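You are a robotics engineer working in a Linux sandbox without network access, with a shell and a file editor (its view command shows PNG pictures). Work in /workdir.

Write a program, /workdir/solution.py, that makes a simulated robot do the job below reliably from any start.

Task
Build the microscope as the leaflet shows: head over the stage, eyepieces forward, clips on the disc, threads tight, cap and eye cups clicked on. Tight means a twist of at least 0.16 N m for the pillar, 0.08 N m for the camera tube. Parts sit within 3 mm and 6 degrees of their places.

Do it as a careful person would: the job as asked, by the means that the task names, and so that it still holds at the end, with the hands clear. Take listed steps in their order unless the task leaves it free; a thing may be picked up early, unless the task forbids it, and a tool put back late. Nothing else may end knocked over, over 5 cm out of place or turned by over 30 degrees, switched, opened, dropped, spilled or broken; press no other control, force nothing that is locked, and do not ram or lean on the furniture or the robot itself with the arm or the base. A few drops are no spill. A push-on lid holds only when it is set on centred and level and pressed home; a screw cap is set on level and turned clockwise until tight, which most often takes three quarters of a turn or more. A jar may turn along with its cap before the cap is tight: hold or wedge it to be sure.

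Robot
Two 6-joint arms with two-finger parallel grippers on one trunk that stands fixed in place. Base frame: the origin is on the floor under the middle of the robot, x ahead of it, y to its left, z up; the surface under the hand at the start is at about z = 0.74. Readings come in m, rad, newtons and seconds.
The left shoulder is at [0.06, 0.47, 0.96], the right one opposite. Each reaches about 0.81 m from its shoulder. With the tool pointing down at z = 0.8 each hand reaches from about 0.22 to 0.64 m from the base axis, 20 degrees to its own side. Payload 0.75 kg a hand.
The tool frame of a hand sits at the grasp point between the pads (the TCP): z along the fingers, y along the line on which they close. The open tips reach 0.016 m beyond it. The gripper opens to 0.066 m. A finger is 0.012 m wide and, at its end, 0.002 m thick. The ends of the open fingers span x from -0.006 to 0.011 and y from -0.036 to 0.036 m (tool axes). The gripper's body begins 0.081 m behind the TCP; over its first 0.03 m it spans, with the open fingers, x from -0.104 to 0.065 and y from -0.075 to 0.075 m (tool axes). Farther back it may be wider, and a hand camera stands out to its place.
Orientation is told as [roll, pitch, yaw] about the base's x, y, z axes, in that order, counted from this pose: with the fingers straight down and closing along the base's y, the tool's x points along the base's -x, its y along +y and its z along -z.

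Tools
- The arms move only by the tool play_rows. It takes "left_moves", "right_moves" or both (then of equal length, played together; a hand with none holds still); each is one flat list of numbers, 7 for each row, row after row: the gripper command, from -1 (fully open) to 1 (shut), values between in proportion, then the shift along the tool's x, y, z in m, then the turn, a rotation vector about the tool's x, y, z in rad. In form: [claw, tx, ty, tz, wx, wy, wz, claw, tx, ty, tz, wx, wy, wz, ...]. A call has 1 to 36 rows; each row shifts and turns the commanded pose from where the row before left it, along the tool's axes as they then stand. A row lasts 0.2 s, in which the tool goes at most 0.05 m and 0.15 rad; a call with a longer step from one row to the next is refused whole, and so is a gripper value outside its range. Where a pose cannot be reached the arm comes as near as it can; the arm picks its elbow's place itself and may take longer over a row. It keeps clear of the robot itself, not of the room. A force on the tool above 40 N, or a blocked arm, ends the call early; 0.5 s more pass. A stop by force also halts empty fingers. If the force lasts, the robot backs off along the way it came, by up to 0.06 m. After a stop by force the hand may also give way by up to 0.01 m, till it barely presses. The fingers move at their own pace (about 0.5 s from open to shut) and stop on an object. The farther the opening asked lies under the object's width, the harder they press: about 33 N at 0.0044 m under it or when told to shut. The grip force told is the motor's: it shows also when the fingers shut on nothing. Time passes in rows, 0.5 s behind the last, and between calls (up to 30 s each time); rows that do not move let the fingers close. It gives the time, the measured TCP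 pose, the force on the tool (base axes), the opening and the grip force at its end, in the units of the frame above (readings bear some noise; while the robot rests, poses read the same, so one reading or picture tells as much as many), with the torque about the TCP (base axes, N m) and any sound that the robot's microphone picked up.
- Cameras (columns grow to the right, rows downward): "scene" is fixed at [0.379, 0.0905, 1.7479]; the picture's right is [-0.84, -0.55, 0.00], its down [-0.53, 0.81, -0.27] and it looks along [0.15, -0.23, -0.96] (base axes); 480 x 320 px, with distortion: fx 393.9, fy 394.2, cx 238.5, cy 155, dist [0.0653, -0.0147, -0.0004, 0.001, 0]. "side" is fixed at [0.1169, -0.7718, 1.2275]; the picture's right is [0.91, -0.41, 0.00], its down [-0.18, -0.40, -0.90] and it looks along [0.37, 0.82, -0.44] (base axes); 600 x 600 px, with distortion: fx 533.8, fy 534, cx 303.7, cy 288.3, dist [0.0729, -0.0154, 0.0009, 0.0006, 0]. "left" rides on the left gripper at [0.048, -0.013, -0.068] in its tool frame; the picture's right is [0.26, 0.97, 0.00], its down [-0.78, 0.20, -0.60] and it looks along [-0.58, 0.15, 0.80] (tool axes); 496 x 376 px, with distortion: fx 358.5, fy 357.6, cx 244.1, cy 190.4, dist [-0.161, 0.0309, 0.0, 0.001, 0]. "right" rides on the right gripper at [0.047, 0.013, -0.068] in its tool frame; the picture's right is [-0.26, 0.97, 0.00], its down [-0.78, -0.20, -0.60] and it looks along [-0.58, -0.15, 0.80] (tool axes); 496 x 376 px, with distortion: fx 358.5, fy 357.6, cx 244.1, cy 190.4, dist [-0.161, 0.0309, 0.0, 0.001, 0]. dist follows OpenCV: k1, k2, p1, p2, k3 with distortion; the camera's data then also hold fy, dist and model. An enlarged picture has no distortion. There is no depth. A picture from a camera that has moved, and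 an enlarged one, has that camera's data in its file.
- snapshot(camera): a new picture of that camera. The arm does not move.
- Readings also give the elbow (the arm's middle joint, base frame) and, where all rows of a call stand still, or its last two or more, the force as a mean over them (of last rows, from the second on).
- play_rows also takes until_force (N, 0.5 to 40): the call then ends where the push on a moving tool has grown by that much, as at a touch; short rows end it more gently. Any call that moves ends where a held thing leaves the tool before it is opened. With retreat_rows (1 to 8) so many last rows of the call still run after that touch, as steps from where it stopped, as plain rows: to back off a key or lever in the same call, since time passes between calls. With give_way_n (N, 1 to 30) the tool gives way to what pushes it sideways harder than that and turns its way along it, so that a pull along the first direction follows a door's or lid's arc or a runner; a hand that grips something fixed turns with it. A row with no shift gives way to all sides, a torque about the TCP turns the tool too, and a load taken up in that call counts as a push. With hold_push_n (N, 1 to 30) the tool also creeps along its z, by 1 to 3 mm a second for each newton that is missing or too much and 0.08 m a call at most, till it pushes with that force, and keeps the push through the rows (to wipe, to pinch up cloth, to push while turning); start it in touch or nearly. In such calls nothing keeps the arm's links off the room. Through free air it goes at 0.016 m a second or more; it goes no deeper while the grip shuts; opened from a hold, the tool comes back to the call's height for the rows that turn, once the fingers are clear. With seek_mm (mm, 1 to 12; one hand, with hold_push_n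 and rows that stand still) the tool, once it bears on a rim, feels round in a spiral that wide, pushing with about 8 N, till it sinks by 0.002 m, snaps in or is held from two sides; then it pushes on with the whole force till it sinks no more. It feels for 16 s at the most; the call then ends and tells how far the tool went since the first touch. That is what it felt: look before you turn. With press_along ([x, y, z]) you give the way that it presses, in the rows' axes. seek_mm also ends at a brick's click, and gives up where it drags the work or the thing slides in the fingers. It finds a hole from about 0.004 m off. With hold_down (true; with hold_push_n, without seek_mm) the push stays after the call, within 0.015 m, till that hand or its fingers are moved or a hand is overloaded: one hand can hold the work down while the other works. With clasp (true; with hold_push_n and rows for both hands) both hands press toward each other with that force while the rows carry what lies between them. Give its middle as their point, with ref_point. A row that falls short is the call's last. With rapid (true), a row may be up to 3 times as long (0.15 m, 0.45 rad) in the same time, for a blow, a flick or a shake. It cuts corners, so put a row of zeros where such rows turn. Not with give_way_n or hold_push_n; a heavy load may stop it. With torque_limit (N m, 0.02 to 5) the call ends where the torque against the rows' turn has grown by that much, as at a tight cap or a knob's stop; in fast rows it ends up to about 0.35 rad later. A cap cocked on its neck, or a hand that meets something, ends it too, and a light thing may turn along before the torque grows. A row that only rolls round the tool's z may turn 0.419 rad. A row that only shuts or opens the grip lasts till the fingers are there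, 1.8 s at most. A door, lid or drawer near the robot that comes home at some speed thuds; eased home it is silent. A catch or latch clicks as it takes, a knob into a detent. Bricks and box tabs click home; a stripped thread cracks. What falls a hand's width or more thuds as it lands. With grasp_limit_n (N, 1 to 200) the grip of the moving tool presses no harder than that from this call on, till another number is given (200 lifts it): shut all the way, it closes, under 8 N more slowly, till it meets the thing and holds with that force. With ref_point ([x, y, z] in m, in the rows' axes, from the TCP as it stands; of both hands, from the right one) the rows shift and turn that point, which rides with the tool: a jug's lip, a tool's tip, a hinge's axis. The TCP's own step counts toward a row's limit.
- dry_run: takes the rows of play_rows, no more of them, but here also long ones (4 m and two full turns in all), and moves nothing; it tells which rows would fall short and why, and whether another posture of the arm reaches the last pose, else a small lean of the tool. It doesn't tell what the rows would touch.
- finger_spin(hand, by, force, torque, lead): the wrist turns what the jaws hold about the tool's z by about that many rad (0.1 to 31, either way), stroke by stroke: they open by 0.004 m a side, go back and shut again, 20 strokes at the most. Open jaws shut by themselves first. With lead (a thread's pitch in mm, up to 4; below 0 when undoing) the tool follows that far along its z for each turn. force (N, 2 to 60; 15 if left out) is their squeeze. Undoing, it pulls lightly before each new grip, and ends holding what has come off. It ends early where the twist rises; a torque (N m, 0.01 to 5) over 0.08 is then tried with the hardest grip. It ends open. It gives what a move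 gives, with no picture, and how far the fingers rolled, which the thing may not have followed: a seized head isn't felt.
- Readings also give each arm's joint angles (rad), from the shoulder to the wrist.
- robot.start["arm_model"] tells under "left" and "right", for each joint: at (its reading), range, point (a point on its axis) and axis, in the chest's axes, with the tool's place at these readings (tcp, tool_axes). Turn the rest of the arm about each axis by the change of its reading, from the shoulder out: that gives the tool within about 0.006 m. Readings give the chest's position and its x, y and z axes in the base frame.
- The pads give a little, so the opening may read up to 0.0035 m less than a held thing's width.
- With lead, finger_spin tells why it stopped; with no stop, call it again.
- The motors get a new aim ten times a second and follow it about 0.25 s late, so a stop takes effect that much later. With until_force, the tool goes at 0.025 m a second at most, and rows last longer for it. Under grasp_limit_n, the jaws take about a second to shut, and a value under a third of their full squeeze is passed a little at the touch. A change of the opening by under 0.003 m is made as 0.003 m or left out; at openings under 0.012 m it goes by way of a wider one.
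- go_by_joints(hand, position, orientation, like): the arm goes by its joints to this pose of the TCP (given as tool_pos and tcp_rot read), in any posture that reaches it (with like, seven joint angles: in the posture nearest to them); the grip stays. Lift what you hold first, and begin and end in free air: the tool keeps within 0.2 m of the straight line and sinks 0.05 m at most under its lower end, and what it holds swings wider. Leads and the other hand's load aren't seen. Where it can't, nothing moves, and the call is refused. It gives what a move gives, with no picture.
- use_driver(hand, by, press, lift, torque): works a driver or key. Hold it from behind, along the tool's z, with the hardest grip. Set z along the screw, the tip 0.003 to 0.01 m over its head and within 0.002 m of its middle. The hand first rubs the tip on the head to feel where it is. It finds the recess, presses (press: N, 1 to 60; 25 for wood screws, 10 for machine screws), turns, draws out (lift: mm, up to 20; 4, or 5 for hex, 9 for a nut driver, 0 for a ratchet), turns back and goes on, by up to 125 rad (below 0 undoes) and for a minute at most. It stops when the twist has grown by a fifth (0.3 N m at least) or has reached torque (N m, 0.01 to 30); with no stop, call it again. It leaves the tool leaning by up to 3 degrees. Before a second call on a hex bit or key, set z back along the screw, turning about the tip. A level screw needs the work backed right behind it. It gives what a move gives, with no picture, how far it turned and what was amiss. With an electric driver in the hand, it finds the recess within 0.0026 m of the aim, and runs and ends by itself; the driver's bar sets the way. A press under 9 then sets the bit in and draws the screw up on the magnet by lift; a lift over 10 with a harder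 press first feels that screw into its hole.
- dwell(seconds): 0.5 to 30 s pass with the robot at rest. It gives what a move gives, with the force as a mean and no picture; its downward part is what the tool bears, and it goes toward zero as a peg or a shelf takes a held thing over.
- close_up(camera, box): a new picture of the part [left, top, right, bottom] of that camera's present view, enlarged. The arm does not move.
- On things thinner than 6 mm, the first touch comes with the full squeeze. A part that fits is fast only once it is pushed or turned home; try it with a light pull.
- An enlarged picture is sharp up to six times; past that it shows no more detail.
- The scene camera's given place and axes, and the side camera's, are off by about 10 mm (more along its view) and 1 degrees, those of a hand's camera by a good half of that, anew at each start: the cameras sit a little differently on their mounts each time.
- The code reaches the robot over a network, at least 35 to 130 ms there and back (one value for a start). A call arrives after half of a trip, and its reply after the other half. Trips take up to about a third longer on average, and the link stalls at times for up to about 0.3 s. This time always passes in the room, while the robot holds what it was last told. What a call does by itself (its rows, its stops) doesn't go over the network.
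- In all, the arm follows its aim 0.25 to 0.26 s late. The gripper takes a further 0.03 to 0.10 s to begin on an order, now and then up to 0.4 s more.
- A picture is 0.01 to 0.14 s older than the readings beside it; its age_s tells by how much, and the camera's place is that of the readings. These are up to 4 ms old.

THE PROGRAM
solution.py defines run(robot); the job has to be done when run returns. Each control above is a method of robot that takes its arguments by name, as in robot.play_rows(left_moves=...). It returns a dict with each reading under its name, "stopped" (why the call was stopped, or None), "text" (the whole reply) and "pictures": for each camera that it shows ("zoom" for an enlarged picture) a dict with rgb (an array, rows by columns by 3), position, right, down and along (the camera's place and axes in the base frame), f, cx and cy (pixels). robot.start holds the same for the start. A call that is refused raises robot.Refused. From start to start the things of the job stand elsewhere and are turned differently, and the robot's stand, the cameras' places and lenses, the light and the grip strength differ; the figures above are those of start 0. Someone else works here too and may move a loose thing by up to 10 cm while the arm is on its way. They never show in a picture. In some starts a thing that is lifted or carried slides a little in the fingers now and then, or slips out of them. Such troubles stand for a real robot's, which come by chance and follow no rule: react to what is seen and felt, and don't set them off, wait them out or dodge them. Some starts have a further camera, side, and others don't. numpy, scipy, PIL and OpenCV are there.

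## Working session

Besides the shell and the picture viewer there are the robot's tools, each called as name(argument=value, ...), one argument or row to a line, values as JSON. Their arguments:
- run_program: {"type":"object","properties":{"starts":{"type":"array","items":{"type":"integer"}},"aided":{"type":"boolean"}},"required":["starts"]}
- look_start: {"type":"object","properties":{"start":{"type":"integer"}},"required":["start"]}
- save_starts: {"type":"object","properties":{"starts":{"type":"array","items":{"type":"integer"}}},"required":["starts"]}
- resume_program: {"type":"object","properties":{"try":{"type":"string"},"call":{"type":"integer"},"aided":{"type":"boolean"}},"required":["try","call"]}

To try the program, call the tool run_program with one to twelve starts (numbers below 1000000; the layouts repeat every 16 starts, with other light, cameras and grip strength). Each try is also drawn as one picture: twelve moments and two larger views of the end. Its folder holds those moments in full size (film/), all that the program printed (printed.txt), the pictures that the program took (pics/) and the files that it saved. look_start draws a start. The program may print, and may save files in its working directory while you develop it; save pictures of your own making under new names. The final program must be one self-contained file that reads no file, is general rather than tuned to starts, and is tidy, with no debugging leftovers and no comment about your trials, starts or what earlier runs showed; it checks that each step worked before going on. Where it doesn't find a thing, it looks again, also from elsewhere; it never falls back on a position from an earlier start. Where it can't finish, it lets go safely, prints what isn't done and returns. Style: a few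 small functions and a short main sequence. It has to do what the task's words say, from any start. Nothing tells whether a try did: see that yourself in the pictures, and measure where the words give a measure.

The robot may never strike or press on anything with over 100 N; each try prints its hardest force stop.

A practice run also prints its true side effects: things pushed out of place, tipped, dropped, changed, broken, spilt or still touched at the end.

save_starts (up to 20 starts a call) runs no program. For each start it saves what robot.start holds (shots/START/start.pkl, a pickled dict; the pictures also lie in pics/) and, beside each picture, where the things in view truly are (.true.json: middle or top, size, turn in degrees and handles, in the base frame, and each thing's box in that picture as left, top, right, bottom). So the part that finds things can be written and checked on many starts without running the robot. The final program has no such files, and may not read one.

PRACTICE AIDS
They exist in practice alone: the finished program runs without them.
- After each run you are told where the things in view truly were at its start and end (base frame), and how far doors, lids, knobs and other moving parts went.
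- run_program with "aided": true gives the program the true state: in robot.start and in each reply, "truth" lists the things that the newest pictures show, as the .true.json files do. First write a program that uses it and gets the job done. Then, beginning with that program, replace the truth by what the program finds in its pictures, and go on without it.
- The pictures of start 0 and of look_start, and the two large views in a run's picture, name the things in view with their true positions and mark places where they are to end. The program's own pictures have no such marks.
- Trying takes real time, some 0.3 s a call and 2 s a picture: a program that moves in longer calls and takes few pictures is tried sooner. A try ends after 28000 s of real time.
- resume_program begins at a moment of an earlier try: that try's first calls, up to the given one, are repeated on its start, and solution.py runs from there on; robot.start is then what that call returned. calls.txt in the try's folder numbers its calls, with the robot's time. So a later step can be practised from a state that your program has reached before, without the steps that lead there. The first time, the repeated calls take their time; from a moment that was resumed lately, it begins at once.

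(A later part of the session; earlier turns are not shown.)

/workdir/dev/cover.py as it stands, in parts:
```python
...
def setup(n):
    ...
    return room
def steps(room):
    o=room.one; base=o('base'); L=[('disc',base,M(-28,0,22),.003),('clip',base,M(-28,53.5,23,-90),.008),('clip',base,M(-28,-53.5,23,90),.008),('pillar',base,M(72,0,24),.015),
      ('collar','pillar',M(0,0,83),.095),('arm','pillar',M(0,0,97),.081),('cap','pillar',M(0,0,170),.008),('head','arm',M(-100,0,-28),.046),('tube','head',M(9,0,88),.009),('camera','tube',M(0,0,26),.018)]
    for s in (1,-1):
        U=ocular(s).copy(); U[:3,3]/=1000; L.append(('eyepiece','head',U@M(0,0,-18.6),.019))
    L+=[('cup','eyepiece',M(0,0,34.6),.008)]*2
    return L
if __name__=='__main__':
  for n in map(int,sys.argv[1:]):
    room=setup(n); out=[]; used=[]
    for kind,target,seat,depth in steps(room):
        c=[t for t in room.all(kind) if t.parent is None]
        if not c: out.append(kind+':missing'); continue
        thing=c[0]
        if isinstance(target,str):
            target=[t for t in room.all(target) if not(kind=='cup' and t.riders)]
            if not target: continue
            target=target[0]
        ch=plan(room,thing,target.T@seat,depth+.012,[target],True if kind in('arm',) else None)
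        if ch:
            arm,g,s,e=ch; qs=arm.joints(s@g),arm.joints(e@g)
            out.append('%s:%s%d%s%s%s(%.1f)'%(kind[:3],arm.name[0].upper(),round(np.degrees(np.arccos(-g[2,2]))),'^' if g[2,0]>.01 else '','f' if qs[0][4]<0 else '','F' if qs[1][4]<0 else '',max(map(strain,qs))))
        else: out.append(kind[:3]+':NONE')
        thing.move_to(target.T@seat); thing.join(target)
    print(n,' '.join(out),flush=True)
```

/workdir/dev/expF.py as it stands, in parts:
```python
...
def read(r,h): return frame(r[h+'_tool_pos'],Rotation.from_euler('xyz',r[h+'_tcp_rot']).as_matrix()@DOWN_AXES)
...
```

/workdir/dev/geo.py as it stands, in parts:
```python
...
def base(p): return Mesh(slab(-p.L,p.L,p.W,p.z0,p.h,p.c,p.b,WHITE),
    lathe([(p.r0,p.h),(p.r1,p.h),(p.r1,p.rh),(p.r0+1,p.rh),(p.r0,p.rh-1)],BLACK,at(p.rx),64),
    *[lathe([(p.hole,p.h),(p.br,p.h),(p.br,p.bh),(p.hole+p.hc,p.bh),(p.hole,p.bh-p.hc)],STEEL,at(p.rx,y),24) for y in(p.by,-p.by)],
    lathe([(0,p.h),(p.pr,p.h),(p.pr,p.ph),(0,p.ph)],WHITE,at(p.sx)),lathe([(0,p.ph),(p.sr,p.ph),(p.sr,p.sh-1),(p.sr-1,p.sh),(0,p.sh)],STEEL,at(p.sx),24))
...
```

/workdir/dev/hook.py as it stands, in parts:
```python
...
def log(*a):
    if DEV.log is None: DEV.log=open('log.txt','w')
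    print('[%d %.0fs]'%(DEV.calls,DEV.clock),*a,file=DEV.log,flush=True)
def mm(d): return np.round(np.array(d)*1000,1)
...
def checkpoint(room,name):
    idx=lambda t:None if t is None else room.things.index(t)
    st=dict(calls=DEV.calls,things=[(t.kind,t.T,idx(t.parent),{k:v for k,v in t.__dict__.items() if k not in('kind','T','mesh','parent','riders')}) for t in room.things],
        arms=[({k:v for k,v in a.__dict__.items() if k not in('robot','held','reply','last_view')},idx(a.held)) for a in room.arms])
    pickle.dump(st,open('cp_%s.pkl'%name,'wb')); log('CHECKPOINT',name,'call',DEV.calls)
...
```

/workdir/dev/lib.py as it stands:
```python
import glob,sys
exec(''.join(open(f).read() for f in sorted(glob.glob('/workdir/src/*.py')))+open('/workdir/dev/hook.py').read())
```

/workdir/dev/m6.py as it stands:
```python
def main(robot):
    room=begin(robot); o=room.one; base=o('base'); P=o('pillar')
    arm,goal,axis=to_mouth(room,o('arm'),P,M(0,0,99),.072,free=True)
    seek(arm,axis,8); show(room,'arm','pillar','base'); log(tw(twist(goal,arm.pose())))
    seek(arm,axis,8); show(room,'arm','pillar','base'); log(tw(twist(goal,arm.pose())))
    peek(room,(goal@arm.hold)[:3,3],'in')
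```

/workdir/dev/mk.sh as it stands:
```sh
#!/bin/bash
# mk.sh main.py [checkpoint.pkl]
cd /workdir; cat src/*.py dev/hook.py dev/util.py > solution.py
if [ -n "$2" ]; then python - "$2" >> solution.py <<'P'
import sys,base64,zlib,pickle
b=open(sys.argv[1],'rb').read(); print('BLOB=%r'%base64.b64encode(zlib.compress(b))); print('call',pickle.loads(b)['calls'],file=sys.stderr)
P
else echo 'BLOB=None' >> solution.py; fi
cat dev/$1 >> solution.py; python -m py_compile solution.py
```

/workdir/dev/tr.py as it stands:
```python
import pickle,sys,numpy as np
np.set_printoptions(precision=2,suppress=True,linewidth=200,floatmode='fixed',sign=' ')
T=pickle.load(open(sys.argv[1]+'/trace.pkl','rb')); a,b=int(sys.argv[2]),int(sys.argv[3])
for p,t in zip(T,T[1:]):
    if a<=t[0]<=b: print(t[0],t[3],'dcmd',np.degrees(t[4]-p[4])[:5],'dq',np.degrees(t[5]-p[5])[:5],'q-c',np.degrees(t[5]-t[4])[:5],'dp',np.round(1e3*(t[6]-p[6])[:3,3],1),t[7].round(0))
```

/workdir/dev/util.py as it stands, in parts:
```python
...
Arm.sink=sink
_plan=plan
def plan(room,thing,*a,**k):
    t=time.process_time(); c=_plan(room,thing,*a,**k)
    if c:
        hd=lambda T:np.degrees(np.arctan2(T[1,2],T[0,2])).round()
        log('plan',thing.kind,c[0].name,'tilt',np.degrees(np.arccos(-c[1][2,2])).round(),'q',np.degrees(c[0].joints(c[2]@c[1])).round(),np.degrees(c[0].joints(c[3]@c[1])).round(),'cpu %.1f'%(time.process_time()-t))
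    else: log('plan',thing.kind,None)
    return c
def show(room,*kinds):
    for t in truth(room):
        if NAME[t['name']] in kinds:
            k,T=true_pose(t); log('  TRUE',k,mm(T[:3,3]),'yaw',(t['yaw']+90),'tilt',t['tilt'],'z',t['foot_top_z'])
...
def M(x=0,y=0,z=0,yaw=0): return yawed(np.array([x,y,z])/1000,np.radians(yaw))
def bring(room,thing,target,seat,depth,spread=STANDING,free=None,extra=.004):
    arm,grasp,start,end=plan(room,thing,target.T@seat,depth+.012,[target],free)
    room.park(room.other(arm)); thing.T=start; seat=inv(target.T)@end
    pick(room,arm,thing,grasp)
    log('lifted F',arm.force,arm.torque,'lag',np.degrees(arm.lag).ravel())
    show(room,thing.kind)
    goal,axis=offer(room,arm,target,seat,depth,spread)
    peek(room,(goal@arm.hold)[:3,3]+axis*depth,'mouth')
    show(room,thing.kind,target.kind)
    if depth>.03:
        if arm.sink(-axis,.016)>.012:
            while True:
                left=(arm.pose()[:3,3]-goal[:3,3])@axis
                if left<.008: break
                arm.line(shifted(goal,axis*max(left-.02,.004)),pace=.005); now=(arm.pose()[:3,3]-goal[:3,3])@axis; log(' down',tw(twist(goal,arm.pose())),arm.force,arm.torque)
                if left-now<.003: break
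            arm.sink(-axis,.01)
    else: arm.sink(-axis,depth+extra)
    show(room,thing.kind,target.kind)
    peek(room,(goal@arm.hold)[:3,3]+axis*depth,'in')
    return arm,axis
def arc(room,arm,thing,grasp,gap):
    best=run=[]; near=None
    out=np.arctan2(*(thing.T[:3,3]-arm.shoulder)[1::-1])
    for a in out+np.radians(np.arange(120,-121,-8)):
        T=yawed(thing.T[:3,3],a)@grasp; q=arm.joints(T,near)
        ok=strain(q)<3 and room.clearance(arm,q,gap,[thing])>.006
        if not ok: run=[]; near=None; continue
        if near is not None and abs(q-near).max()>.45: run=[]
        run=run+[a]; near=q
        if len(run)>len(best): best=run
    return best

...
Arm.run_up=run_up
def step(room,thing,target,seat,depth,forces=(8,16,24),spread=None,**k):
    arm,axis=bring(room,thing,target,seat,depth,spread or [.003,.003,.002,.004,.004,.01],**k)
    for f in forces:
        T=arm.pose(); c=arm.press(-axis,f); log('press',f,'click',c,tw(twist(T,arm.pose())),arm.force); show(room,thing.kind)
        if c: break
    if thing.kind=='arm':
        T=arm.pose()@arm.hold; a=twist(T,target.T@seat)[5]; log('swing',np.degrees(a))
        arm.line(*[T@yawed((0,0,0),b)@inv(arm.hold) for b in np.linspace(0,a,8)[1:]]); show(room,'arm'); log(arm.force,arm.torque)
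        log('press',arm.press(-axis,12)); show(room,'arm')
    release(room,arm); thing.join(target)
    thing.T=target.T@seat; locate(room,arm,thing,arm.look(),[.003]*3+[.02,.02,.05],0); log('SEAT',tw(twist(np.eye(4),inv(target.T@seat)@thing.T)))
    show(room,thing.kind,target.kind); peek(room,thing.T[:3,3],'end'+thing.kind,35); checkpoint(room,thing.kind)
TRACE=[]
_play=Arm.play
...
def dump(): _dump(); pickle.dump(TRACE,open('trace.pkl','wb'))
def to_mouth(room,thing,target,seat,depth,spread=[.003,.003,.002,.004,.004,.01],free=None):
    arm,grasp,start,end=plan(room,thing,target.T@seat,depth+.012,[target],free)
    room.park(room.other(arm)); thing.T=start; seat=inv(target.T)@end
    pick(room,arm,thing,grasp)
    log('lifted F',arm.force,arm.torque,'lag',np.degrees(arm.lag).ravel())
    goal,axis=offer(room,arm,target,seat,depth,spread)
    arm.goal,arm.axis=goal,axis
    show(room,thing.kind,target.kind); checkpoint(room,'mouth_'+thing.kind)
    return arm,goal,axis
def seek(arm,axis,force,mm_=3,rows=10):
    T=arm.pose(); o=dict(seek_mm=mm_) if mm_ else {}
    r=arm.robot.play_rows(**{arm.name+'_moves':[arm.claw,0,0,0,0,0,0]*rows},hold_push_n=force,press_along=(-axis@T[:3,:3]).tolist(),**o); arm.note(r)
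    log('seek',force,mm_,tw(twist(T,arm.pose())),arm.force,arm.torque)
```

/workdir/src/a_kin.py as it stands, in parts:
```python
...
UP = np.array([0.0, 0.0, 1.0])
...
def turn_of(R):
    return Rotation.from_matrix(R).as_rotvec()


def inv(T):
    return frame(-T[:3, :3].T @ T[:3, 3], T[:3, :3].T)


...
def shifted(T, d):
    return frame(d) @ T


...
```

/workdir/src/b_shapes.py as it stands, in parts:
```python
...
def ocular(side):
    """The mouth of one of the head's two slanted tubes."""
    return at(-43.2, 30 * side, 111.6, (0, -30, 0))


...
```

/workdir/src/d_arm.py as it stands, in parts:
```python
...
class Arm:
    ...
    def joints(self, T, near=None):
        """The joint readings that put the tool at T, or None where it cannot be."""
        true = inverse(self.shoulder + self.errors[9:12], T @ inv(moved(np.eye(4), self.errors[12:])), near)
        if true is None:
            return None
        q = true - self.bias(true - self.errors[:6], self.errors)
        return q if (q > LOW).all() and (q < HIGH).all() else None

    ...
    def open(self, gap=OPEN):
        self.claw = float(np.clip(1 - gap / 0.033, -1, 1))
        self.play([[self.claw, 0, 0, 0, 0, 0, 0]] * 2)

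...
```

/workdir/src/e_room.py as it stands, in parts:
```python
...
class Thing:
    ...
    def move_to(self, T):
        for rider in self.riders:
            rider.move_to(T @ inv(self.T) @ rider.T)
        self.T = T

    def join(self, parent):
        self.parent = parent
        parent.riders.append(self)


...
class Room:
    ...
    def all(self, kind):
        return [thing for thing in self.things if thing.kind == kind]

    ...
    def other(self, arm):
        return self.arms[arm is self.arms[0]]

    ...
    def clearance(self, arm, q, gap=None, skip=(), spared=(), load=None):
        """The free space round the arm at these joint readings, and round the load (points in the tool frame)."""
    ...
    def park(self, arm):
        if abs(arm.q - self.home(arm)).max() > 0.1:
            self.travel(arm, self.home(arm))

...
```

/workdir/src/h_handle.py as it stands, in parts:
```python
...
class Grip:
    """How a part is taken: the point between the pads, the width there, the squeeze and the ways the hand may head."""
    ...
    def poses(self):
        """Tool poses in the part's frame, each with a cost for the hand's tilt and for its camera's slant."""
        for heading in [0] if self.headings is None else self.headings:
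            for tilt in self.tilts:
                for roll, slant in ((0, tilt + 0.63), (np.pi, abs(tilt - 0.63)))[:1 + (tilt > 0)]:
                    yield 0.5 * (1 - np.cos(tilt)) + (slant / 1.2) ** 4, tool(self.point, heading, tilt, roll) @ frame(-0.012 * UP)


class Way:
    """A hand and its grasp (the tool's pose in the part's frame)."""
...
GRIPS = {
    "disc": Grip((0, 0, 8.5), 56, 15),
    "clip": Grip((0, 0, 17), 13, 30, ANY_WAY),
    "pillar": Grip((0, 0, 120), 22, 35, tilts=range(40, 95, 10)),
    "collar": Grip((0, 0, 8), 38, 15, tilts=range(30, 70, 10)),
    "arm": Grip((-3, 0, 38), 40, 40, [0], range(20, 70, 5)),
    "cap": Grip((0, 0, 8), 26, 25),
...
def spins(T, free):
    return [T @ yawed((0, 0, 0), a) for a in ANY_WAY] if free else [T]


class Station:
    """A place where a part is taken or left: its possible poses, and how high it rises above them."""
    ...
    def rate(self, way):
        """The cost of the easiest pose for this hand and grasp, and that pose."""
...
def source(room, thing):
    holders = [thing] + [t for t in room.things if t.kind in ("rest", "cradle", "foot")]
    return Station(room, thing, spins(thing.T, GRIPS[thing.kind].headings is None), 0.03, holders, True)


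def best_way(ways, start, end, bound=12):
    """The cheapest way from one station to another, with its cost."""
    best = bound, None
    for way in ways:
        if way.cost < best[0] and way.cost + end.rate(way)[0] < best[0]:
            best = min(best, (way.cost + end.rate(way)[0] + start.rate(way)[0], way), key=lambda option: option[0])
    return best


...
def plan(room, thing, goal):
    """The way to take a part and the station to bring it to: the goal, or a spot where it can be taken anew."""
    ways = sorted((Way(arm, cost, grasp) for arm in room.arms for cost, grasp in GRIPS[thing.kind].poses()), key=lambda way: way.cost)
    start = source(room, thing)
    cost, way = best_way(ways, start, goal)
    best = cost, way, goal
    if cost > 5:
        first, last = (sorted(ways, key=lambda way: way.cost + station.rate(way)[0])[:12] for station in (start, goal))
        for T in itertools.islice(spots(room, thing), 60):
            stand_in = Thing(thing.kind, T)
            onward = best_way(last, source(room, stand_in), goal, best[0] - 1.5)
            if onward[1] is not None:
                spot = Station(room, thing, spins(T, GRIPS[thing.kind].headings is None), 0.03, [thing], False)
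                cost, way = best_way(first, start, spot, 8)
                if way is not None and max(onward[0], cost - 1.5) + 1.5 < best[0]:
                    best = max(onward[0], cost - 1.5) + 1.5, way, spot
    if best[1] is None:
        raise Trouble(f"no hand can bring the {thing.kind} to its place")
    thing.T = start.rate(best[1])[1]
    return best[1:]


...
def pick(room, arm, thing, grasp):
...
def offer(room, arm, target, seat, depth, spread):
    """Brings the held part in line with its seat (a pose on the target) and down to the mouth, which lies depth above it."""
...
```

```bash
cd /workdir; tail -5 dev/hook.py; head -3 dev/util.py; python - <<'E'
s=open('dev/util.py').read()
a=s.index('_plan=plan'); b=s.index('def show(')
c=s.index('def bring('); d=s.index('def arc('); e=s.index('def step('); f=s.index('TRACE=[]'); g=s.index('def to_mouth'); h=s.index('def seek')
s=s[:a]+s[b:c]+s[d:e]+s[f:g]+s[h:]
open('dev/util.py','w').write(s)
open('dev/hook.py','a').write('''_plan=plan
def way_text(way,*Ts):
    g=way.grasp; qs=[way.arm.joints(T@g) for T in Ts]
    return '%s%d%s h%d '%(way.arm.name[0].upper(),round(np.degrees(np.arccos(-g[2,2]))),'^' if g[2,0]>.01 else '',np.degrees(np.arctan2(g[1,2],g[0,2])) if g[2,2]>-.999 else 999)+' '.join(str(np.degrees(q).round().astype(int)) for q in qs)
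def plan(room,thing,goal):
    t=time.process_time(); way,st=_plan(room,thing,goal)
    log('plan',thing.kind,'direct' if st is goal else 'SPOT',way_text(way,thing.T,st.rate(way)[1]),'cost %.1f cpu %.1f'%(st.rate(way)[0],time.process_time()-t))
    return way,st
''')
s=open('dev/cover.py').read()
a=s.index('def steps')
s=s[:a]+'''def steps(room):
    o=room.one; base=o('base'); L=[('disc',base,M(-28,0,22),.003),('clip',base,M(-28,54,23,-90),.008),('clip',base,M(-28,-54,23,90),.008),('pillar',base,M(71.8,0,27),.012),
      ('collar','pillar',M(0,0,85),.086),('arm','pillar',M(0,0,99),.072),('cap','pillar',M(0,0,171),.007),('head','arm',M(-100,0,-28),.046),('tube','head',M(15.8,0,90.5),.009),('camera','tube',M(0,0,24),.02)]
    for s in (1,-1):
        U=ocular(s).copy(); U[:3,3]/=1000; L.append(('eyepiece','head',U@M(0,0,-19),.019))
    L+=[('cup','eyepiece',M(0,0,35),.008)]*2
    return L
if __name__=='__main__':
  for n in map(int,sys.argv[1:]):
    room=setup(n); out=[]; t0=time.time()
    for kind,target,seat,depth in steps(room):
        c=[t for t in room.all(kind) if t.parent is None]
        if not c: out.append(kind+':missing'); continue
        thing=c[0]
        if isinstance(target,str):
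            target=[t for t in room.all(target) if not(kind=='cup' and t.riders)]
            if not target: continue
            target=target[0]
        goal=Station(room,thing,spins(target.T@seat,GRIPS[kind].headings is None or kind=='arm'),depth+.028,[target],False)
        txt=kind[:3]+':'
        try:
          for k in range(3):
            way,st=_plan(room,thing,goal); e=st.rate(way)[1]; qs=way.arm.joints(thing.T@way.grasp),way.arm.joints(e@way.grasp)
            txt+=way_text(way).split()[0]+('f' if qs[0][4]<0 else '')+('F' if qs[1][4]<0 else '')
            if st is goal: txt+='(%.1f)'%st.rate(way)[0]; break
            txt+='>'; thing.T=e
        except Trouble: txt+='NONE'
        out.append(txt)
        thing.move_to(target.T@seat); thing.join(target)
    print(n,' '.join(out),'%.0fs'%(time.time()-t0),flush=True)
'''
open('dev/cover.py','w').write(s)
E
export OMP_NUM_THREADS=1 OPENBLAS_NUM_THREADS=1; (python dev/cover.py 0 1 2 3 4 5 6 7 > /tmp/c1 2>&1 & python dev/cover.py 8 9 10 11 12 13 14 15 > /tmp/c2 2>&1; wait); cat /tmp/c1 /tmp/c2
```

```text
CAMS=('scene','side')
def run(robot):
    robot=Spy(robot)
    try: main(robot)
    finally: dump()
_locate=locate
def locate(room,arm,thing,view,spread=STANDING,span=25):
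    T=thing.T.copy(); q=_locate(room,arm,thing,view,spread,span); log(' locate',thing.kind,'v%d q%.2f'%(view.id,q),tw(twist(T,thing.T)),'at',mm(thing.T[:3,3])); return q
0 dis:R30^(1.1) cli:L30^(1.4) cli:R10(0.9) pil:L70^>R60^(1.0) col:R40^(2.1) arm:R40^(2.3) cap:R40^(1.9) hea:L30^>R30(1.0) tub:R40^(1.1) cam:R50^(1.0) eye:R20^(0.9) eye:R0(0.7) cup:R30^(0.9) cup:R20^(0.8) 33s
1 dis:R20^(1.0) cli:L40^(1.4) cli:R10(0.9) pil:L80^(2.2) col:R40^(1.6) arm:R40^(1.5) cap:R40^(1.3) hea:L20>R30(0.7) tub:R40^(1.0) cam:R50^(0.9) eye:R10(0.7) eye:R0(0.6) cup:R30^(0.8) cup:R20^(0.7) 18s
2 dis:L30^(1.3) cli:L20^(1.2) cli:L30^(1.7) pil:L60^(1.1) col:L40^(3.6) arm:R25^>L45^(2.1) cap:L50(1.2) hea:L30(1.4) tub:L40^(1.2) cam:R50^(2.6) eye:L0(0.7) eye:L10(0.8) cup:R40^(1.2) cup:R40^(0.9) 18s
3 dis:R30^(1.0) cli:L30^(1.3) cli:R10(0.8) pil:L80^(1.7) col:R30^(2.2) arm:R35^(1.6) cap:R40^(1.2) hea:L20^>R20(1.3) tub:R40^(1.0) cam:R50^(0.9) eye:R20^(0.9) eye:R0(0.6) cup:R30^(0.8) cup:R20^(0.7) 20s
4 dis:R20^(1.0) cli:L30^(1.2) cli:R10(0.9) pil:L70^(1.4) col:R30^(3.3) arm:R35^(2.0) cap:R40^(1.3) hea:L40(1.3) tub:R40^(1.0) cam:R50^(0.9) eye:R20^(0.8) eye:R0(0.6) cup:R30^(0.8) cup:R20^(0.7) 17s
5 dis:R30^(1.1) cli:R30(1.1) cli:R10(0.9) pil:L70^>R60^(1.0) col:R40^(2.1) arm:R45^(1.6) cap:R40^(1.9) hea:R40(0.7) tub:R40^(1.1) cam:R50^(1.0) eye:R0(0.8) eye:R0(0.6) cup:R30^(0.8) cup:R20^(0.7) 22s
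6 dis:L30^(1.9) cli:L30^(1.2) cli:R10(1.0) pil:L70^(1.6) col:R40^(3.2) arm:R45^(2.0) cap:R40^(3.4) hea:L40(1.6) tub:R40^(1.2) cam:R50^(1.0) eye:R10(0.9) eye:R0(0.7) cup:R30^(0.9) cup:R20^(0.8) 27s
7 dis:R30^(0.9) cli:L30^(1.3) cli:R0(0.8) pil:L70^(1.7) col:R30^(1.7) arm:R35^(1.3) cap:R40^(1.1) hea:L30>R20(0.8) tub:R30^(0.9) cam:R50^(0.8) eye:R10^(0.7) eye:R10^(0.6) cup:R20^(0.7) cup:R10^(0.6) 21s
8 dis:R30^(1.1) cli:L40^(1.3) cli:R10(1.1) pil:L70^(1.8) col:R30^>R50(1.5) arm:R40^>R40^>R40^> cap:R50f(1.2) hea:L20^>R30^(1.6) tub:R40^(1.1) cam:R50^(1.0) eye:R0(0.8) eye:R0(0.6) cup:R20^(0.8) cup:R20^(0.7) 53s
9 dis:R30^(1.2) cli:L30^(1.3) cli:R20^(1.1) pil:L60^>R60^(1.1) col:R50f(1.5) arm:R20^>R45^(2.7) cap:R50f(1.2) hea:L30^>R30^(1.7) tub:R40^(1.2) cam:R50^(1.0) eye:R10(0.7) eye:R0(0.7) cup:R30^(0.8) cup:R0(0.7) 75s
10 dis:R30^(1.1) cli:L30^(1.4) cli:R20^(1.2) pil:L80^(1.9) col:R50f(1.6) arm:R20>R25^>R25^> cap:R50(1.4) hea:L30^>R30^(1.9) tub:R40^(1.1) cam:R50^(1.0) eye:R10(0.7) eye:R0(0.6) cup:R20^(0.8) cup:R10^(0.7) 44s
11 dis:R30^(1.1) cli:L40^(1.2) cli:R10(1.1) pil:L70^(1.8) col:R50f(1.5) arm:R45^>R45^>R45^(2.3) cap:R10^>R50(1.2) hea:L30^>R30^(1.5) tub:R40^(1.1) cam:R50^(1.0) eye:R0(0.6) eye:R10^(0.6) cup:R20^(0.7) cup:R10^(0.6) 55s
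12 dis:R30^(0.9) cli:R20(0.9) cli:R0(0.8) pil:L60^(2.3) col:R30^(1.7) arm:R35^(1.4) cap:R40^(1.1) hea:R30(0.6) tub:R30^(0.9) cam:R50^(0.8) eye:R10^(0.7) eye:R10^(0.6) cup:R30^(0.7) cup:R10^(0.6) 17s
13 dis:R30^(1.0) cli:L30^(1.5) cli:R10(0.9) pil:L70^(1.8) col:R40^(1.6) arm:R35^(2.1) cap:R40^(1.4) hea:L20^>R30(0.7) tub:R40^(1.0) cam:R50^(0.9) eye:R10(0.7) eye:R0(0.6) cup:R20^(0.8) cup:R0(0.6) 19s
14 dis:R30^(1.0) cli:L30^(1.3) cli:R10(0.8) pil:L70^(1.5) col:R40^(1.6) arm:R40^(1.5) cap:R40^(1.3) hea:L30^>R20(1.2) tub:R40^(1.0) cam:R50^(0.9) eye:R0(0.6) eye:R0(0.6) cup:R20^(0.7) cup:R10^(0.6) 18s
15 dis:R20^(1.0) cli:L30^(1.5) cli:R10(0.9) pil:L60>R60^(0.9) col:R40^(1.6) arm:R40^(1.5) cap:R40^(1.3) hea:L30>R30(0.7) tub:R40^(1.0) cam:R50^(0.9) eye:R10(0.6) eye:R10^(0.6) cup:R20^(0.8) cup:R10^(0.6) 41s
```

```bash
cd /workdir; cat > /tmp/x.py <<'E'
exec(open('dev/cover.py').read().split("if __name__")[0])
for n in (8,9,10,11,6):
    room=setup(n); o=room.one; base=o('base'); P=o('pillar'); P.move_to(base.T@M(71.8,0,27)); A=o('arm')
    goal=Station(room,A,spins(P.T@M(0,0,99),True),.072+.028,[P],False); st=source(room,A)
    print(n,mm(P.T[:3,3]),mm(A.T[:3,3]),np.degrees(turn_of(A.T[:3,:3])[2]).round())
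    for c,g in GRIPS['arm'].poses():
        w=Way(room.arms[0],c,g); r=goal.rate(w)
        if r[1] is not None: print('  ',way_text(w,r[1],shifted(r[1],.1*UP)),'%.1f %.1f %.1f'%(c,r[0],st.rate(w)[0]), 'clear',mm(room.clearance(w.arm,w.arm.joints(A.T@g),.058,[],[A])) if w.arm.joints(A.T@g) is not None else None)
E
python /tmp/x.py
```

```text
8 [622.1 -38.  767. ] [ 584.6 -206.4  740. ] 13.0
   R45 h0 [37 59 43  1 33 -1] [37 57 27  1 50 -1] 2.1 2.1 3.6 clear 7.0
   R45^ h0 [  41   61   40  -21   38 -150] [  41   60   22  -16   55 -158] 0.1 3.2 4.0 clear 3.4
   R50 h0 [37 57 50  1 23 -1] [37 53 38  1 39 -1] 2.6 1.4 3.2 clear 5.1
   R50^ h0 [  42   59   47  -30   30 -141] [  42   55   34  -21   44 -152] 0.2 1.8 inf clear 1.3
   R55 h0 [ 33  57  52  45  24 -54] [ 33  52  42  29  36 -36] 3.3 1.4 3.2 clear 3.3
   R55^ h0 [ 33  57  52  45  24 126] [ 33  52  42  29  36 144] 0.2 1.6 inf clear 1.1
   R60 h0 [ 47  62  46 -64  37  81] [ 47  57  37 -50  45  62] 4.1 1.5 inf clear 1.2
   R60^ h0 [ 47  62  46 -64  37 -99] [  47   57   37  -50   45 -118] 0.3 1.6 inf clear 0.7
   R65 h0 [ 48  62  50 -77  36  93] [ 48  55  43 -61  41  73] 5.0 1.3 inf clear 0.8
   R65^ h0 [ 48  62  50 -77  36 -87] [  48   55   43  -61   41 -107] 0.3 1.4 inf clear -8.7
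9 [614.5 -29.7 767. ] [ 566.9 -235.9  740. ] -3.0
   R45 h0 [39 59 43 -6 33  8] [39 57 28 -4 50  6] 2.1 2.0 2.3 clear 7.0
   R45^ h0 [ 35  60  41  18  36 155] [ 35  59  25  13  53 162] 0.1 2.7 2.6 clear 3.4
   R50 h0 [40 57 50 -9 23 11] [40 53 38 -5 39  7] 2.6 1.4 2.5 clear 5.1
   R50^ h0 [ 35  58  48  26  27 147] [ 35  54  36  17  42 157] 0.2 1.7 inf clear 1.3
   R55 h0 [ 44  58  51 -48  27  59] [ 44  53  41 -33  39  41] 3.3 1.3 2.9 clear 3.3
   R55^ h0 [  44   58   51  -48   27 -121] [  44   53   41  -33   39 -139] 0.2 1.5 inf clear 0.8
   R60 h0 [ 30  60  50  65  33 -81] [ 30  54  41  49  41 -60] 4.1 1.3 inf clear 1.2
   R60^ h0 [30 60 50 65 33 99] [ 30  54  41  49  41 120] 0.3 1.5 inf clear 0.7
   R65 h0 [ 29  60  53  80  33 -95] [ 29  53  46  61  37 -72] 5.0 1.3 inf clear 0.8
   R65^ h0 [29 60 53 80 33 85] [ 29  53  46  61  37 108] 0.3 1.3 inf clear -8.7
10 [626.7 -34.6 767. ] [ 597.5 -228.8  740. ] -8.0
   R45 h0 [ 36  61  39  10  35 -14] [ 36  60  21   7  54 -10] 2.1 3.1 1.7 clear 7.0
   R45^ h0 [ 36  61  39  10  35 166] [ 36  60  21   7  54 170] 0.1 3.4 2.5 clear 3.4
   R50 h0 [ 36  59  47  15  26 -19] [ 36  55  34  10  42 -13] 2.6 1.6 2.5 clear 5.1
   R50^ h0 [ 36  59  47  15  26 161] [ 36  55  34  10  42 167] 0.2 1.9 inf clear 1.0
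   R55 h0 [ 31  61  46  48  31 -61] [ 31  56  35  35  43 -44] 3.3 1.6 3.0 clear 3.3
   R55^ h0 [ 31  61  46  48  31 119] [ 31  56  35  35  43 136] 0.2 1.7 inf clear 1.1
   R60 h0 [ 45  60  49 -64  30  77] [ 45  55  40 -46  39  56] 4.1 1.4 inf clear 1.2
   R60^ h0 [ 30  60  51  64  28 104] [ 30  54  42  45  36 126] 0.3 1.5 inf clear 0.7
   R65 h0 [ 46  60  53 -80  29  93] [ 46  53  46 -59  34  68] 5.0 1.4 inf clear 0.8
   R65^ h0 [ 46  60  53 -80  29 -87] [  46   53   46  -59   34 -112] 0.3 1.4 inf clear -8.7
11 [611.9 -31.6 767. ] [ 573.8 -230.1  740. ] 5.0
   R45 h0 [40 58 45 -8 32 10] [40 56 30 -5 50  7] 2.1 1.8 2.7 clear 7.0
   R45^ h0 [ 36  59  43  17  35 157] [ 36  57  28  12  52 163] 0.1 2.3 3.1 clear 3.4
   R50 h0 [ 35  57  50  24  26 -31] [ 35  53  38  16  41 -21] 2.6 1.4 2.7 clear 5.1
   R50^ h0 [ 35  57  50  24  26 149] [ 35  53  38  16  41 159] 0.2 1.7 inf clear 1.3
   R55 h0 [ 45  58  52 -50  28  62] [ 45  52  42 -34  39  43] 3.3 1.3 3.0 clear 3.3
   R55^ h0 [  45   58   52  -50   28 -118] [  45   52   42  -34   39 -137] 0.2 1.5 inf clear 0.5
   R60 h0 [ 30  59  52  67  32 -82] [ 30  53  43  49  40 -61] 4.1 1.3 inf clear 1.2
   R60^ h0 [30 59 52 67 32 98] [ 30  53  43  49  40 119] 0.3 1.4 inf clear 0.7
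   R65 h0 [ 29  59  55  81  31 -96] [ 29  52  49  62  36 -73] 5.0 1.3 inf clear 0.8
   R65^ h0 [29 59 55 81 31 84] [ 29  52  49  62  36 107] 0.3 1.3 inf clear -8.7
6 [608.7 -35.8 767. ] [ 604. -248.  740.] 0.0
   R45 h0 [37 57 47  6 31 -9] [37 54 33  4 48 -6] 2.1 1.6 2.6 clear 7.0
   R45^ h0 [  42   58   46  -18   34 -154] [  42   55   31  -13   50 -161] 0.1 2.0 2.9 clear 3.4
   R50 h0 [ 42  56  52 -27  26  34] [ 42  51  41 -18  40  23] 2.6 1.3 2.7 clear 5.1
   R50^ h0 [  42   56   52  -27   26 -146] [  42   51   41  -18   40 -157] 0.2 1.6 inf clear 1.3
   R55 h0 [ 32  56  54  51  26 -63] [ 32  51  45  34  37 -43] 3.3 1.3 3.1 clear 3.3
   R55^ h0 [ 32  56  54  51  26 117] [ 32  51  45  34  37 137] 0.2 1.4 inf clear 1.1
   R60 h0 [ 47  58  53 -68  33  84] [ 47  52  45 -51  40  63] 4.1 1.3 inf clear 1.2
   R60^ h0 [ 47  58  53 -68  33 -96] [  47   52   45  -51   40 -117] 0.3 1.3 inf clear 0.7
   R65 h0 [ 27  62  50  76  41 -95] [ 27  55  43  63  46 -76] 5.0 1.3 inf clear 0.8
   R65^ h0 [ 48  58  57 -82  32 -82] [  48   51   50  -63   36 -106] 0.3 1.3 inf clear -8.7
```

```bash
cd /workdir; python - <<'E'
s=open('src/h_handle.py').read()
s=s.replace("way.cost + end.rate(way)[0] + start.rate(way)[0], way)","way.cost + end.rate(way)[0] + 0.4 * start.rate(way)[0], way)")
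s=s.replace("if cost > 5:","if cost > 4.5:").replace('"arm": Grip((-3, 0, 38)','"arm": Grip((-1, 0, 42)')
open('src/h_handle.py','w').write(s)
E
export OMP_NUM_THREADS=1 OPENBLAS_NUM_THREADS=1; (python dev/cover.py 0 1 2 3 4 5 6 7 > /tmp/c1 2>&1 & python dev/cover.py 8 9 10 11 12 13 14 15 > /tmp/c2 2>&1; wait); cat /tmp/c1 /tmp/c2 | cut -d' ' -f1,5-9,16
```

```text
0 pil:L80^(2.2) col:R40^(2.1) arm:R45^(1.7) cap:R40^(1.9) hea:L30^>R30^(1.3) 14s
1 pil:L80^(2.2) col:R40^(1.6) arm:R45^(1.3) cap:R40^(1.3) hea:L30^>R30^(1.0) 16s
2 pil:L60^(1.1) col:L40^(3.6) arm:R30^>L45^(2.4) cap:L50(1.2) hea:L30(1.4) 14s
3 pil:L70^(1.6) col:R40^(1.5) arm:R45^(1.3) cap:R40^(1.2) hea:L40(1.8) 13s
4 pil:L70^(1.4) col:R30^(3.3) arm:R55^(1.2) cap:R40^(1.3) hea:L40(1.3) 14s
5 pil:L60^>R60^(1.0) col:R40^(2.1) arm:R50^(1.5) cap:R40^(1.9) hea:R40(0.7) 17s
6 pil:L70^(1.6) col:R40^(3.2) arm:R50^(1.6) cap:R40^(3.4) hea:L40(1.6) 12s
7 pil:R70^(0.8) col:R30^(1.7) arm:R40^(1.2) cap:R40^(1.1) hea:L40(2.1) 16s
8 pil:L70^(1.8) col:L30^>R50(1.5) arm:R50^(2.0) cap:R50f(1.2) hea:L20^>R30^(1.6) 36s
9 pil:L60^(1.7) col:R50f(1.5) arm:R45^(3.3) cap:R50f(1.2) hea:L30^>R30^(1.7) 31s
10 pil:L80^(1.9) col:R50f(1.6) arm:R20^>R55^(1.9) cap:R50(1.4) hea:L30^>R30^(1.9) 33s
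11 pil:L70^(1.8) col:R50f(1.5) arm:R45^(2.7) cap:R10^>R50(1.2) hea:L20^>R30^(1.5) 39s
12 pil:L60^(2.3) col:R30^(1.7) arm:R40^(1.3) cap:R40^(1.1) hea:R30(0.6) 16s
13 pil:L70^(1.8) col:R40^(1.6) arm:R50^(1.3) cap:R40^(1.4) hea:L20^>R30^(1.0) 18s
14 pil:L70^(1.5) col:R40^(1.6) arm:R45^(1.4) cap:R40^(1.3) hea:L30^>R30^(1.0) 16s
15 pil:L60>R60^(0.9) col:R40^(1.6) arm:R45^(1.4) cap:R40^(1.3) hea:L30^>R30^(1.0) 39s
```

```bash
cd /workdir; cat >> dev/util.py <<'E'
def to_mouth(room,thing,target,seat,depth,spread=[.003,.003,.002,.004,.004,.01],free=False):
    way,st=plan(room,thing,Station(room,thing,spins(target.T@seat,free or GRIPS[thing.kind].headings is None),depth+.028,[target],False))
    arm=way.arm; room.park(room.other(arm)); seat=inv(target.T)@st.rate(way)[1]
    pick(room,arm,thing,way.grasp)
    log('lifted F',arm.force,arm.torque,'lag',np.degrees(arm.lag).ravel())
    goal,axis=offer(room,arm,target,seat,depth,spread)
    arm.goal,arm.axis=goal,axis
    show(room,thing.kind,target.kind); checkpoint(room,'mouth_'+thing.kind)
    return arm,goal,axis
E
bash dev/mk.sh m6.py runs/024_start4/cp_collar.pkl
```

```text
call 267
```

resume_program(
  try="024_start4",
  call=267,
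  aided=true,
)

```text
start 4: the program ran to its end; ended at 473 s after 46 calls; force stops 0; side effects: scope arm is still touched; picture: runs/026_start4/film.png
truly, at the start (base frame, m): microscope base middle [0.507, -0.052, 0.759], turned -94.0 degrees; stage disc middle [0.266, 0.066, 0.744], turned -88.0 degrees; stage clip middle [0.339, 0.054, 0.759], turned 174.0 degrees; stage clip middle [0.335, 0.008, 0.759], turned 174.0 degrees; stop collar middle [0.266, -0.06, 0.747], turned -91.0 degrees; focus arm middle [0.532, -0.208, 0.766], turned -76.0 degrees; microscope head middle [0.523, 0.112, 0.8], turned -93.0 degrees; eyepiece middle [0.345, -0.051, 0.765], turned -96.0 degrees; eyepiece middle [0.339, -0.111, 0.765], turned -96.0 degrees; microscope camera middle [0.656, -0.223, 0.767], turned -93.0 degrees; pillar middle [0.661, 0.095, 0.837], turned -53.0 degrees; pillar cap middle [0.359, -0.184, 0.748], turned -83.0 degrees; eye cup middle [0.239, -0.165, 0.748], turned -67.0 degrees; eye cup middle [0.253, -0.246, 0.748], turned -98.0 degrees; camera tube middle [0.367, -0.259, 0.762], turned -97.0 degrees; eyepiece rest middle [0.347, -0.031, 0.748], turned -96.0 degrees
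truly, at the end (base frame, m): microscope base middle [0.51, -0.055, 0.759], turned -94.0 degrees; stage disc middle [0.266, 0.066, 0.744], turned -88.0 degrees; stage clip middle [0.339, 0.054, 0.759], turned 174.0 degrees; stage clip middle [0.335, 0.008, 0.759], turned 174.0 degrees; stop collar middle [0.582, -0.061, 0.859], turned 97.0 degrees; focus arm middle [0.558, -0.112, 0.891], turned -24.0 degrees; microscope head middle [0.523, 0.112, 0.8], turned -93.0 degrees; eyepiece middle [0.345, -0.051, 0.765], turned -96.0 degrees; eyepiece middle [0.339, -0.111, 0.765], turned -96.0 degrees; microscope camera middle [0.656, -0.223, 0.767], turned -93.0 degrees; pillar middle [0.582, -0.061, 0.856], turned -27.0 degrees; pillar cap middle [0.359, -0.184, 0.748], turned -83.0 degrees; eye cup middle [0.239, -0.165, 0.748], turned -67.0 degrees; eye cup middle [0.253, -0.246, 0.748], turned -98.0 degrees; camera tube middle [0.375, -0.265, 0.755], turned -69.0 degrees; camera rest middle [0.656, -0.223, 0.75], turned -93.0 degrees
```

```bash
cd /workdir; cat runs/026_start4/log.txt
```

```text
[268 0s] plan arm direct R55^ h0 [  36   53   92 -139   21  -28] [31 53 61 58 35 98] cost 1.2 cpu 0.6
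[271 397s]  locate arm v0 q0.77 [ 1.8  0.2 -0.2 -0.  -0.   0.7] at [ 587.7 -194.4  739.8]
[272 400s]  run_up off [ 1.   0.  -2.4] F [-3.4 -1.1  1.7]
[273 400s]  locate arm v1 q0.75 [-0.2 -0.3  0.2 -0.   0.   0. ] at [ 587.6 -194.7  740. ]
[282 408s]  feed 8 miss [0.2 0.1 0. ] [-0.3  0.   0.1] F [-4.1 -2.2  1.9]
[285 412s]  hold arm v2 q0.77 [-0.7 -0.2  0.4  0.1 -0.   0.2] gap 39.8
[285 412s] lifted F [ 2.9  2.7 -5.9] [ 0.01 -0.16 -0.03] lag [-0.01  0.06  0.06  0.   -0.11  0.   -0.05  0.14  0.31  0.   -0.01  0.  ]
[289 430s]  hold arm v3 q0.79 [ 0.  -0.  -0.   0.  -0.1 -0. ] gap 39.8
[289 430s]  locate pillar v3 q0.72 [ 0.6  1.1  0.4 -0.   0.   0. ] at [580.7 -55.7 767.3]
[291 433s]  run_up off [ 1.6 -2.6 -3.1] F [ 7.1  3.3 -4.1]
[293 435s]  feed 2 miss [-3.  1. -7.] [0.1 0.2 0.4] F [ 7.3  3.2 -3.7]
[294 435s]  hold arm v4 q0.79 [ 0.  -0.1  0.  -0.  -0.  -0. ] gap 39.8
[294 435s]  locate pillar v4 q0.00 [0. 0. 0. 0. 0. 0.] at [580.7 -55.7 767.3]
[304 443s]  feed 10 miss [ 0.6 -0.1  0.4] [-0.1  0.4  0.5] F [ 6.3  3.3 -3.9]
[306 443s]   TRUE arm [579.2 -55.4 936. ] yaw 70.0 tilt 0 z [0.936, 0.989]
[306 443s]   TRUE pillar [580. -57. 767.] yaw 63.0 tilt 0 z [0.767, 0.945]
[306 443s] CHECKPOINT mouth_arm call 306
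[307 454s] TEXT the right tool went since the first touch: [-0.0002, -0.0017, -0.0464]
[307 454s] seek 8 3 [  1.   -2.4 -49.6   2.   -1.1  -0.1] [-1.6  0.8 -1.8] [ 0.05 -0.03  0.05]
[309 454s]   TRUE base [508. -52. 740.] yaw -4.0 tilt 0 z [0.74, 0.779]
[309 454s]   TRUE arm [580.2 -57.4 887. ] yaw 70.0 tilt 0 z [0.887, 0.941]
[309 454s]   TRUE pillar [580. -57. 767.] yaw 63.0 tilt 0 z [0.767, 0.945]
[309 454s] [-0.1 -2.3 23.5  2.1 -1.5 -0.6]
[310 473s] TEXT the right tool went since the first touch: [0.0002, -0.0031, -0.0025]
[310 473s] seek 8 3 [  0.5  -2.4 -23.4   1.6  -1.2  -4.2] [11.3  3.1  6.7] [ 0.19 -0.07  0.04]
[312 473s]   TRUE base [510. -55. 740.] yaw -4.0 tilt 0 z [0.74, 0.779]
[312 473s]   TRUE arm [580.8 -60.8 864. ] yaw 66.0 tilt 1 z [0.864, 0.918]
[312 473s]   TRUE pillar [582. -61. 767.] yaw 63.0 tilt 0 z [0.767, 0.945]
[312 473s] [ 0.4 -4.7  0.1  3.6 -2.7 -4.8]
```

View /workdir/runs/026_start4/film.png

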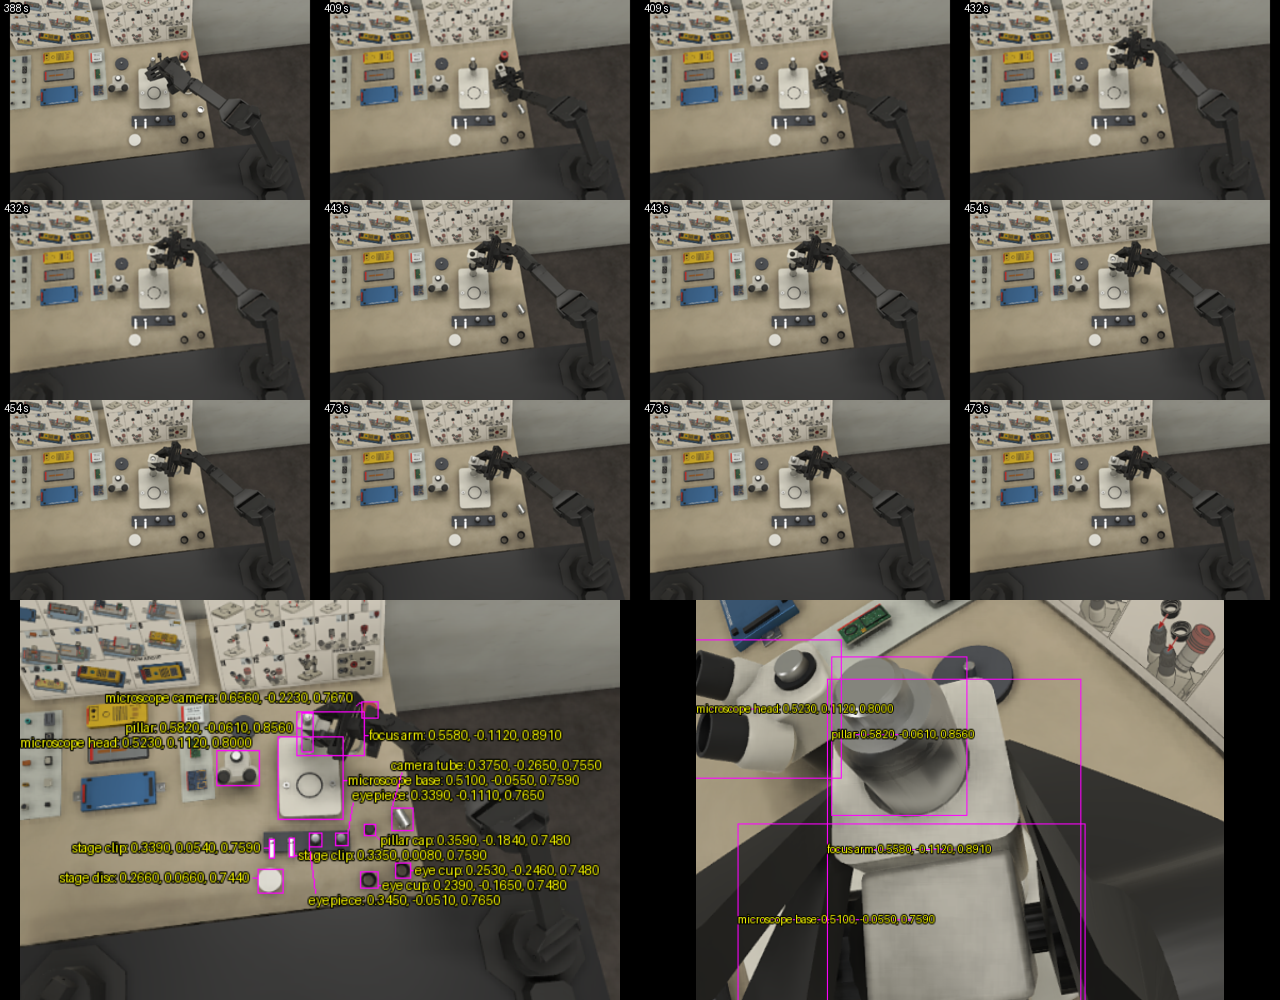

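```bash
cd /workdir; python dev/tr.py runs/026_start4 268 292; ls runs/026_start4/film runs/026_start4/pics; head -c 600 runs/026_start4/calls.txt; grep -n "26[0-9] \|27[0-9] \|28[0-9] " runs/026_start4/calls.txt | head -40
```

```text
270 32 dcmd [  -4.39   -9.26   56.24 -121.73  -23.41] dq [  -4.19  -11.77   55.58 -122.46  -22.57] q-c [-0.05  0.29  0.09 -0.77  0.30] dp [ -36.50 -140.40  -76.70] [ 1.00  0.00  2.00]
272 9 dcmd [-2.04  8.82 -9.15 -4.93 -0.77] dq [-2.00  9.19 -8.74 -4.76 -0.62] q-c [-0.01  0.66  0.51 -0.59  0.45] dp [ 33.80  11.10 -35.60] [-3.00 -1.00  2.00]
274 2 dcmd [ 0.00  0.00  0.00  0.00  0.00] dq [ 0.01  0.12 -0.13  0.04 -0.27] q-c [-0.00  0.78  0.38 -0.55  0.18] dp [-0.20  0.60 -1.10] [-2.00 -1.00  2.00]
275 1 dcmd [-0.60  0.68 -1.64  0.31 -0.96] dq [-0.42  0.55 -1.34  0.23 -0.54] q-c [ 0.18  0.65  0.68 -0.63  0.60] dp [ 6.50  0.90  0.70] [-3.00 -1.00  2.00]
276 1 dcmd [-0.42  0.65 -1.19  0.03 -0.57] dq [-0.50  0.55 -1.25  0.24 -0.80] q-c [ 0.10  0.54  0.63 -0.42  0.37] dp [ 5.90 -0.00 -0.50] [-4.00 -1.00  1.00]
277 1 dcmd [-0.22  0.57 -0.88  0.08 -0.33] dq [-0.30  0.49 -0.75 -0.13 -0.29] q-c [ 0.01  0.46  0.76 -0.62  0.41] dp [ 3.50 -0.20 -1.20] [-4.00 -2.00  2.00]
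278 1 dcmd [-0.10  0.46 -0.74  0.27 -0.26] dq [-0.06  0.50 -0.82  0.44 -0.35] q-c [ 0.04  0.51  0.68 -0.46  0.31] dp [ 2.60  1.40 -1.40] [-3.00 -3.00  2.00]
279 1 dcmd [-0.15  0.29 -0.53  0.10 -0.24] dq [-0.04  0.25 -0.55  0.32 -0.28] q-c [ 0.15  0.47  0.66 -0.23  0.28] dp [ 1.80  1.20 -0.20] [-3.00 -1.00  1.00]
280 1 dcmd [-0.21  0.27 -0.42 -0.17 -0.19] dq [-0.30  0.26 -0.35 -0.27 -0.15] q-c [ 0.06  0.46  0.73 -0.33  0.32] dp [ 2.30 -1.20 -0.80] [-2.00 -2.00  1.00]
281 1 dcmd [-0.07  0.31 -0.54  0.25 -0.21] dq [-0.12  0.28 -0.57 -0.04 -0.27] q-c [ 0.02  0.44  0.70 -0.62  0.26] dp [ 2.20  0.90 -0.20] [-4.00 -2.00  2.00]
282 1 dcmd [-0.11  0.32 -0.47  0.04 -0.16] dq [-0.09  0.39 -0.52  0.11 -0.07] q-c [ 0.03  0.51  0.64 -0.55  0.34] dp [ 2.00  0.30 -1.10] [-4.00 -2.00  2.00]
283 6 dcmd [ 0.00  0.00  0.00  0.00  0.00] dq [ 0.02  0.12 -0.30  0.46 -0.22] q-c [ 0.05  0.63  0.34 -0.09  0.13] dp [ 0.70  0.70 -0.20] [-3.00 -0.00  4.00]
284 8 dcmd [ 0.03 -7.06  1.01  6.33 -2.26] dq [-0.07 -3.89  0.39  6.33 -2.19] q-c [-0.05  3.81 -0.27 -0.08  0.20] dp [  2.60   0.00  28.70] [ 3.00  3.00 -6.00]
288 79 dcmd [ -4.26 -11.30 -18.63 186.83  18.29] dq [ -4.41 -14.68 -16.68 187.53  17.63] q-c [-0.19  0.42  1.67  0.61 -0.47] dp [-58.40 105.70 185.90] [-2.00 -1.00 -2.00]
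290 5 dcmd [ -0.88  11.87 -22.31  -8.72   7.07] dq [ -0.82  12.39 -22.84  -9.36   7.44] q-c [-0.13  0.94  1.15 -0.03 -0.11] dp [ 56.90  24.90   9.10] [-6.00 -3.00 -4.00]
291 5 dcmd [-0.41 -1.59  0.62  1.07 -0.64] dq [-0.58  1.16  0.33  1.21 -0.98] q-c [-0.30  3.69  0.86  0.11 -0.45] dp [  6.70  -3.60 -12.10] [ 7.00  3.00 -4.00]
292 1 dcmd [ 0.42 -0.31  1.10  0.34 -0.85] dq [ 0.47 -0.28  0.96  0.27 -0.81] q-c [-0.25  3.71  0.73  0.03 -0.40] dp [-3.40  2.80 -2.40] [ 7.00  3.00 -3.00]
runs/026_start4/film:
00_388s.png
01_409s.png
02_409s.png
03_432s.png
04_432s.png
05_443s.png
06_443s.png
07_454s.png
08_454s.png
09_473s.png
10_473s.png
11_473s.png

runs/026_start4/pics:
307_zoom.json
307_zoom.png
308_side.json
308_side.png
311_zoom.json
311_zoom.png
313_zoom.json
313_zoom.png
326_zoom.json
326_zoom.png
330_zoom.json
330_zoom.png
336_zoom.json
336_zoom.png
347_scene.json
347_scene.png
348_side.json
348_side.png
350_scene.json
350_scene.png
351_side.json
351_side.png
353_scene.json
353_scene.png
354_side.json
354_side.png
355_zoom.json
355_zoom.png
1 2.6 s go_by_joints
2 5.6 s go_by_joints
3 5.7 s snapshot
4 5.8 s snapshot
5 11.3 s play_rows
6 11.4 s close_up
7 16.2 s play_rows
8 16.3 s close_up
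9 19.4 s play_rows
10 19.5 s close_up
11 23.8 s play_rows
12 23.9 s close_up
13 27.5 s play_rows
14 27.6 s close_up
15 30.6 s play_rows
16 30.7 s close_up
17 36.3 s play_rows
18 36.4 s close_up
19 44.2 s play_rows
20 44.4 s close_up
21 52.0 s play_rows
22 52.1 s close_up
23 57.3 s play_rows
24 61.5 s play_rows
25 61.6 s close_up
26 64.3 s play_rows
27 64.3 s close_up
28 69.0 s play_rows
29 69.1 s close_up
30 72.2 s play_rows
31 72.4 s close_up
32260:260 384.6 s snapshot
261:261 384.7 s close_up
262:262 385.9 s play_rows
263:263 388.1 s play_rows
264:264 388.1 s close_up
265:265 388.3 s snapshot
266:266 388.4 s snapshot
267:267 388.4 s close_up
268:268 388.4 s snapshot
269:269 390.3 s play_rows
270:270 397.4 s play_rows
271:271 397.4 s close_up
272:272 399.9 s play_rows
273:273 400.0 s close_up
274:274 401.2 s play_rows
275:275 402.0 s play_rows
276:276 402.8 s play_rows
277:277 403.6 s play_rows
278:278 404.4 s play_rows
279:279 405.2 s play_rows
280:280 405.9 s play_rows
281:281 406.7 s play_rows
282:282 407.5 s play_rows
283:283 409.5 s play_rows
284:284 411.7 s play_rows
285:285 411.8 s close_up
286:286 420.1 s play_rows
287:287 427.8 s play_rows
288:288 429.8 s play_rows
289:289 429.9 s close_up
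```

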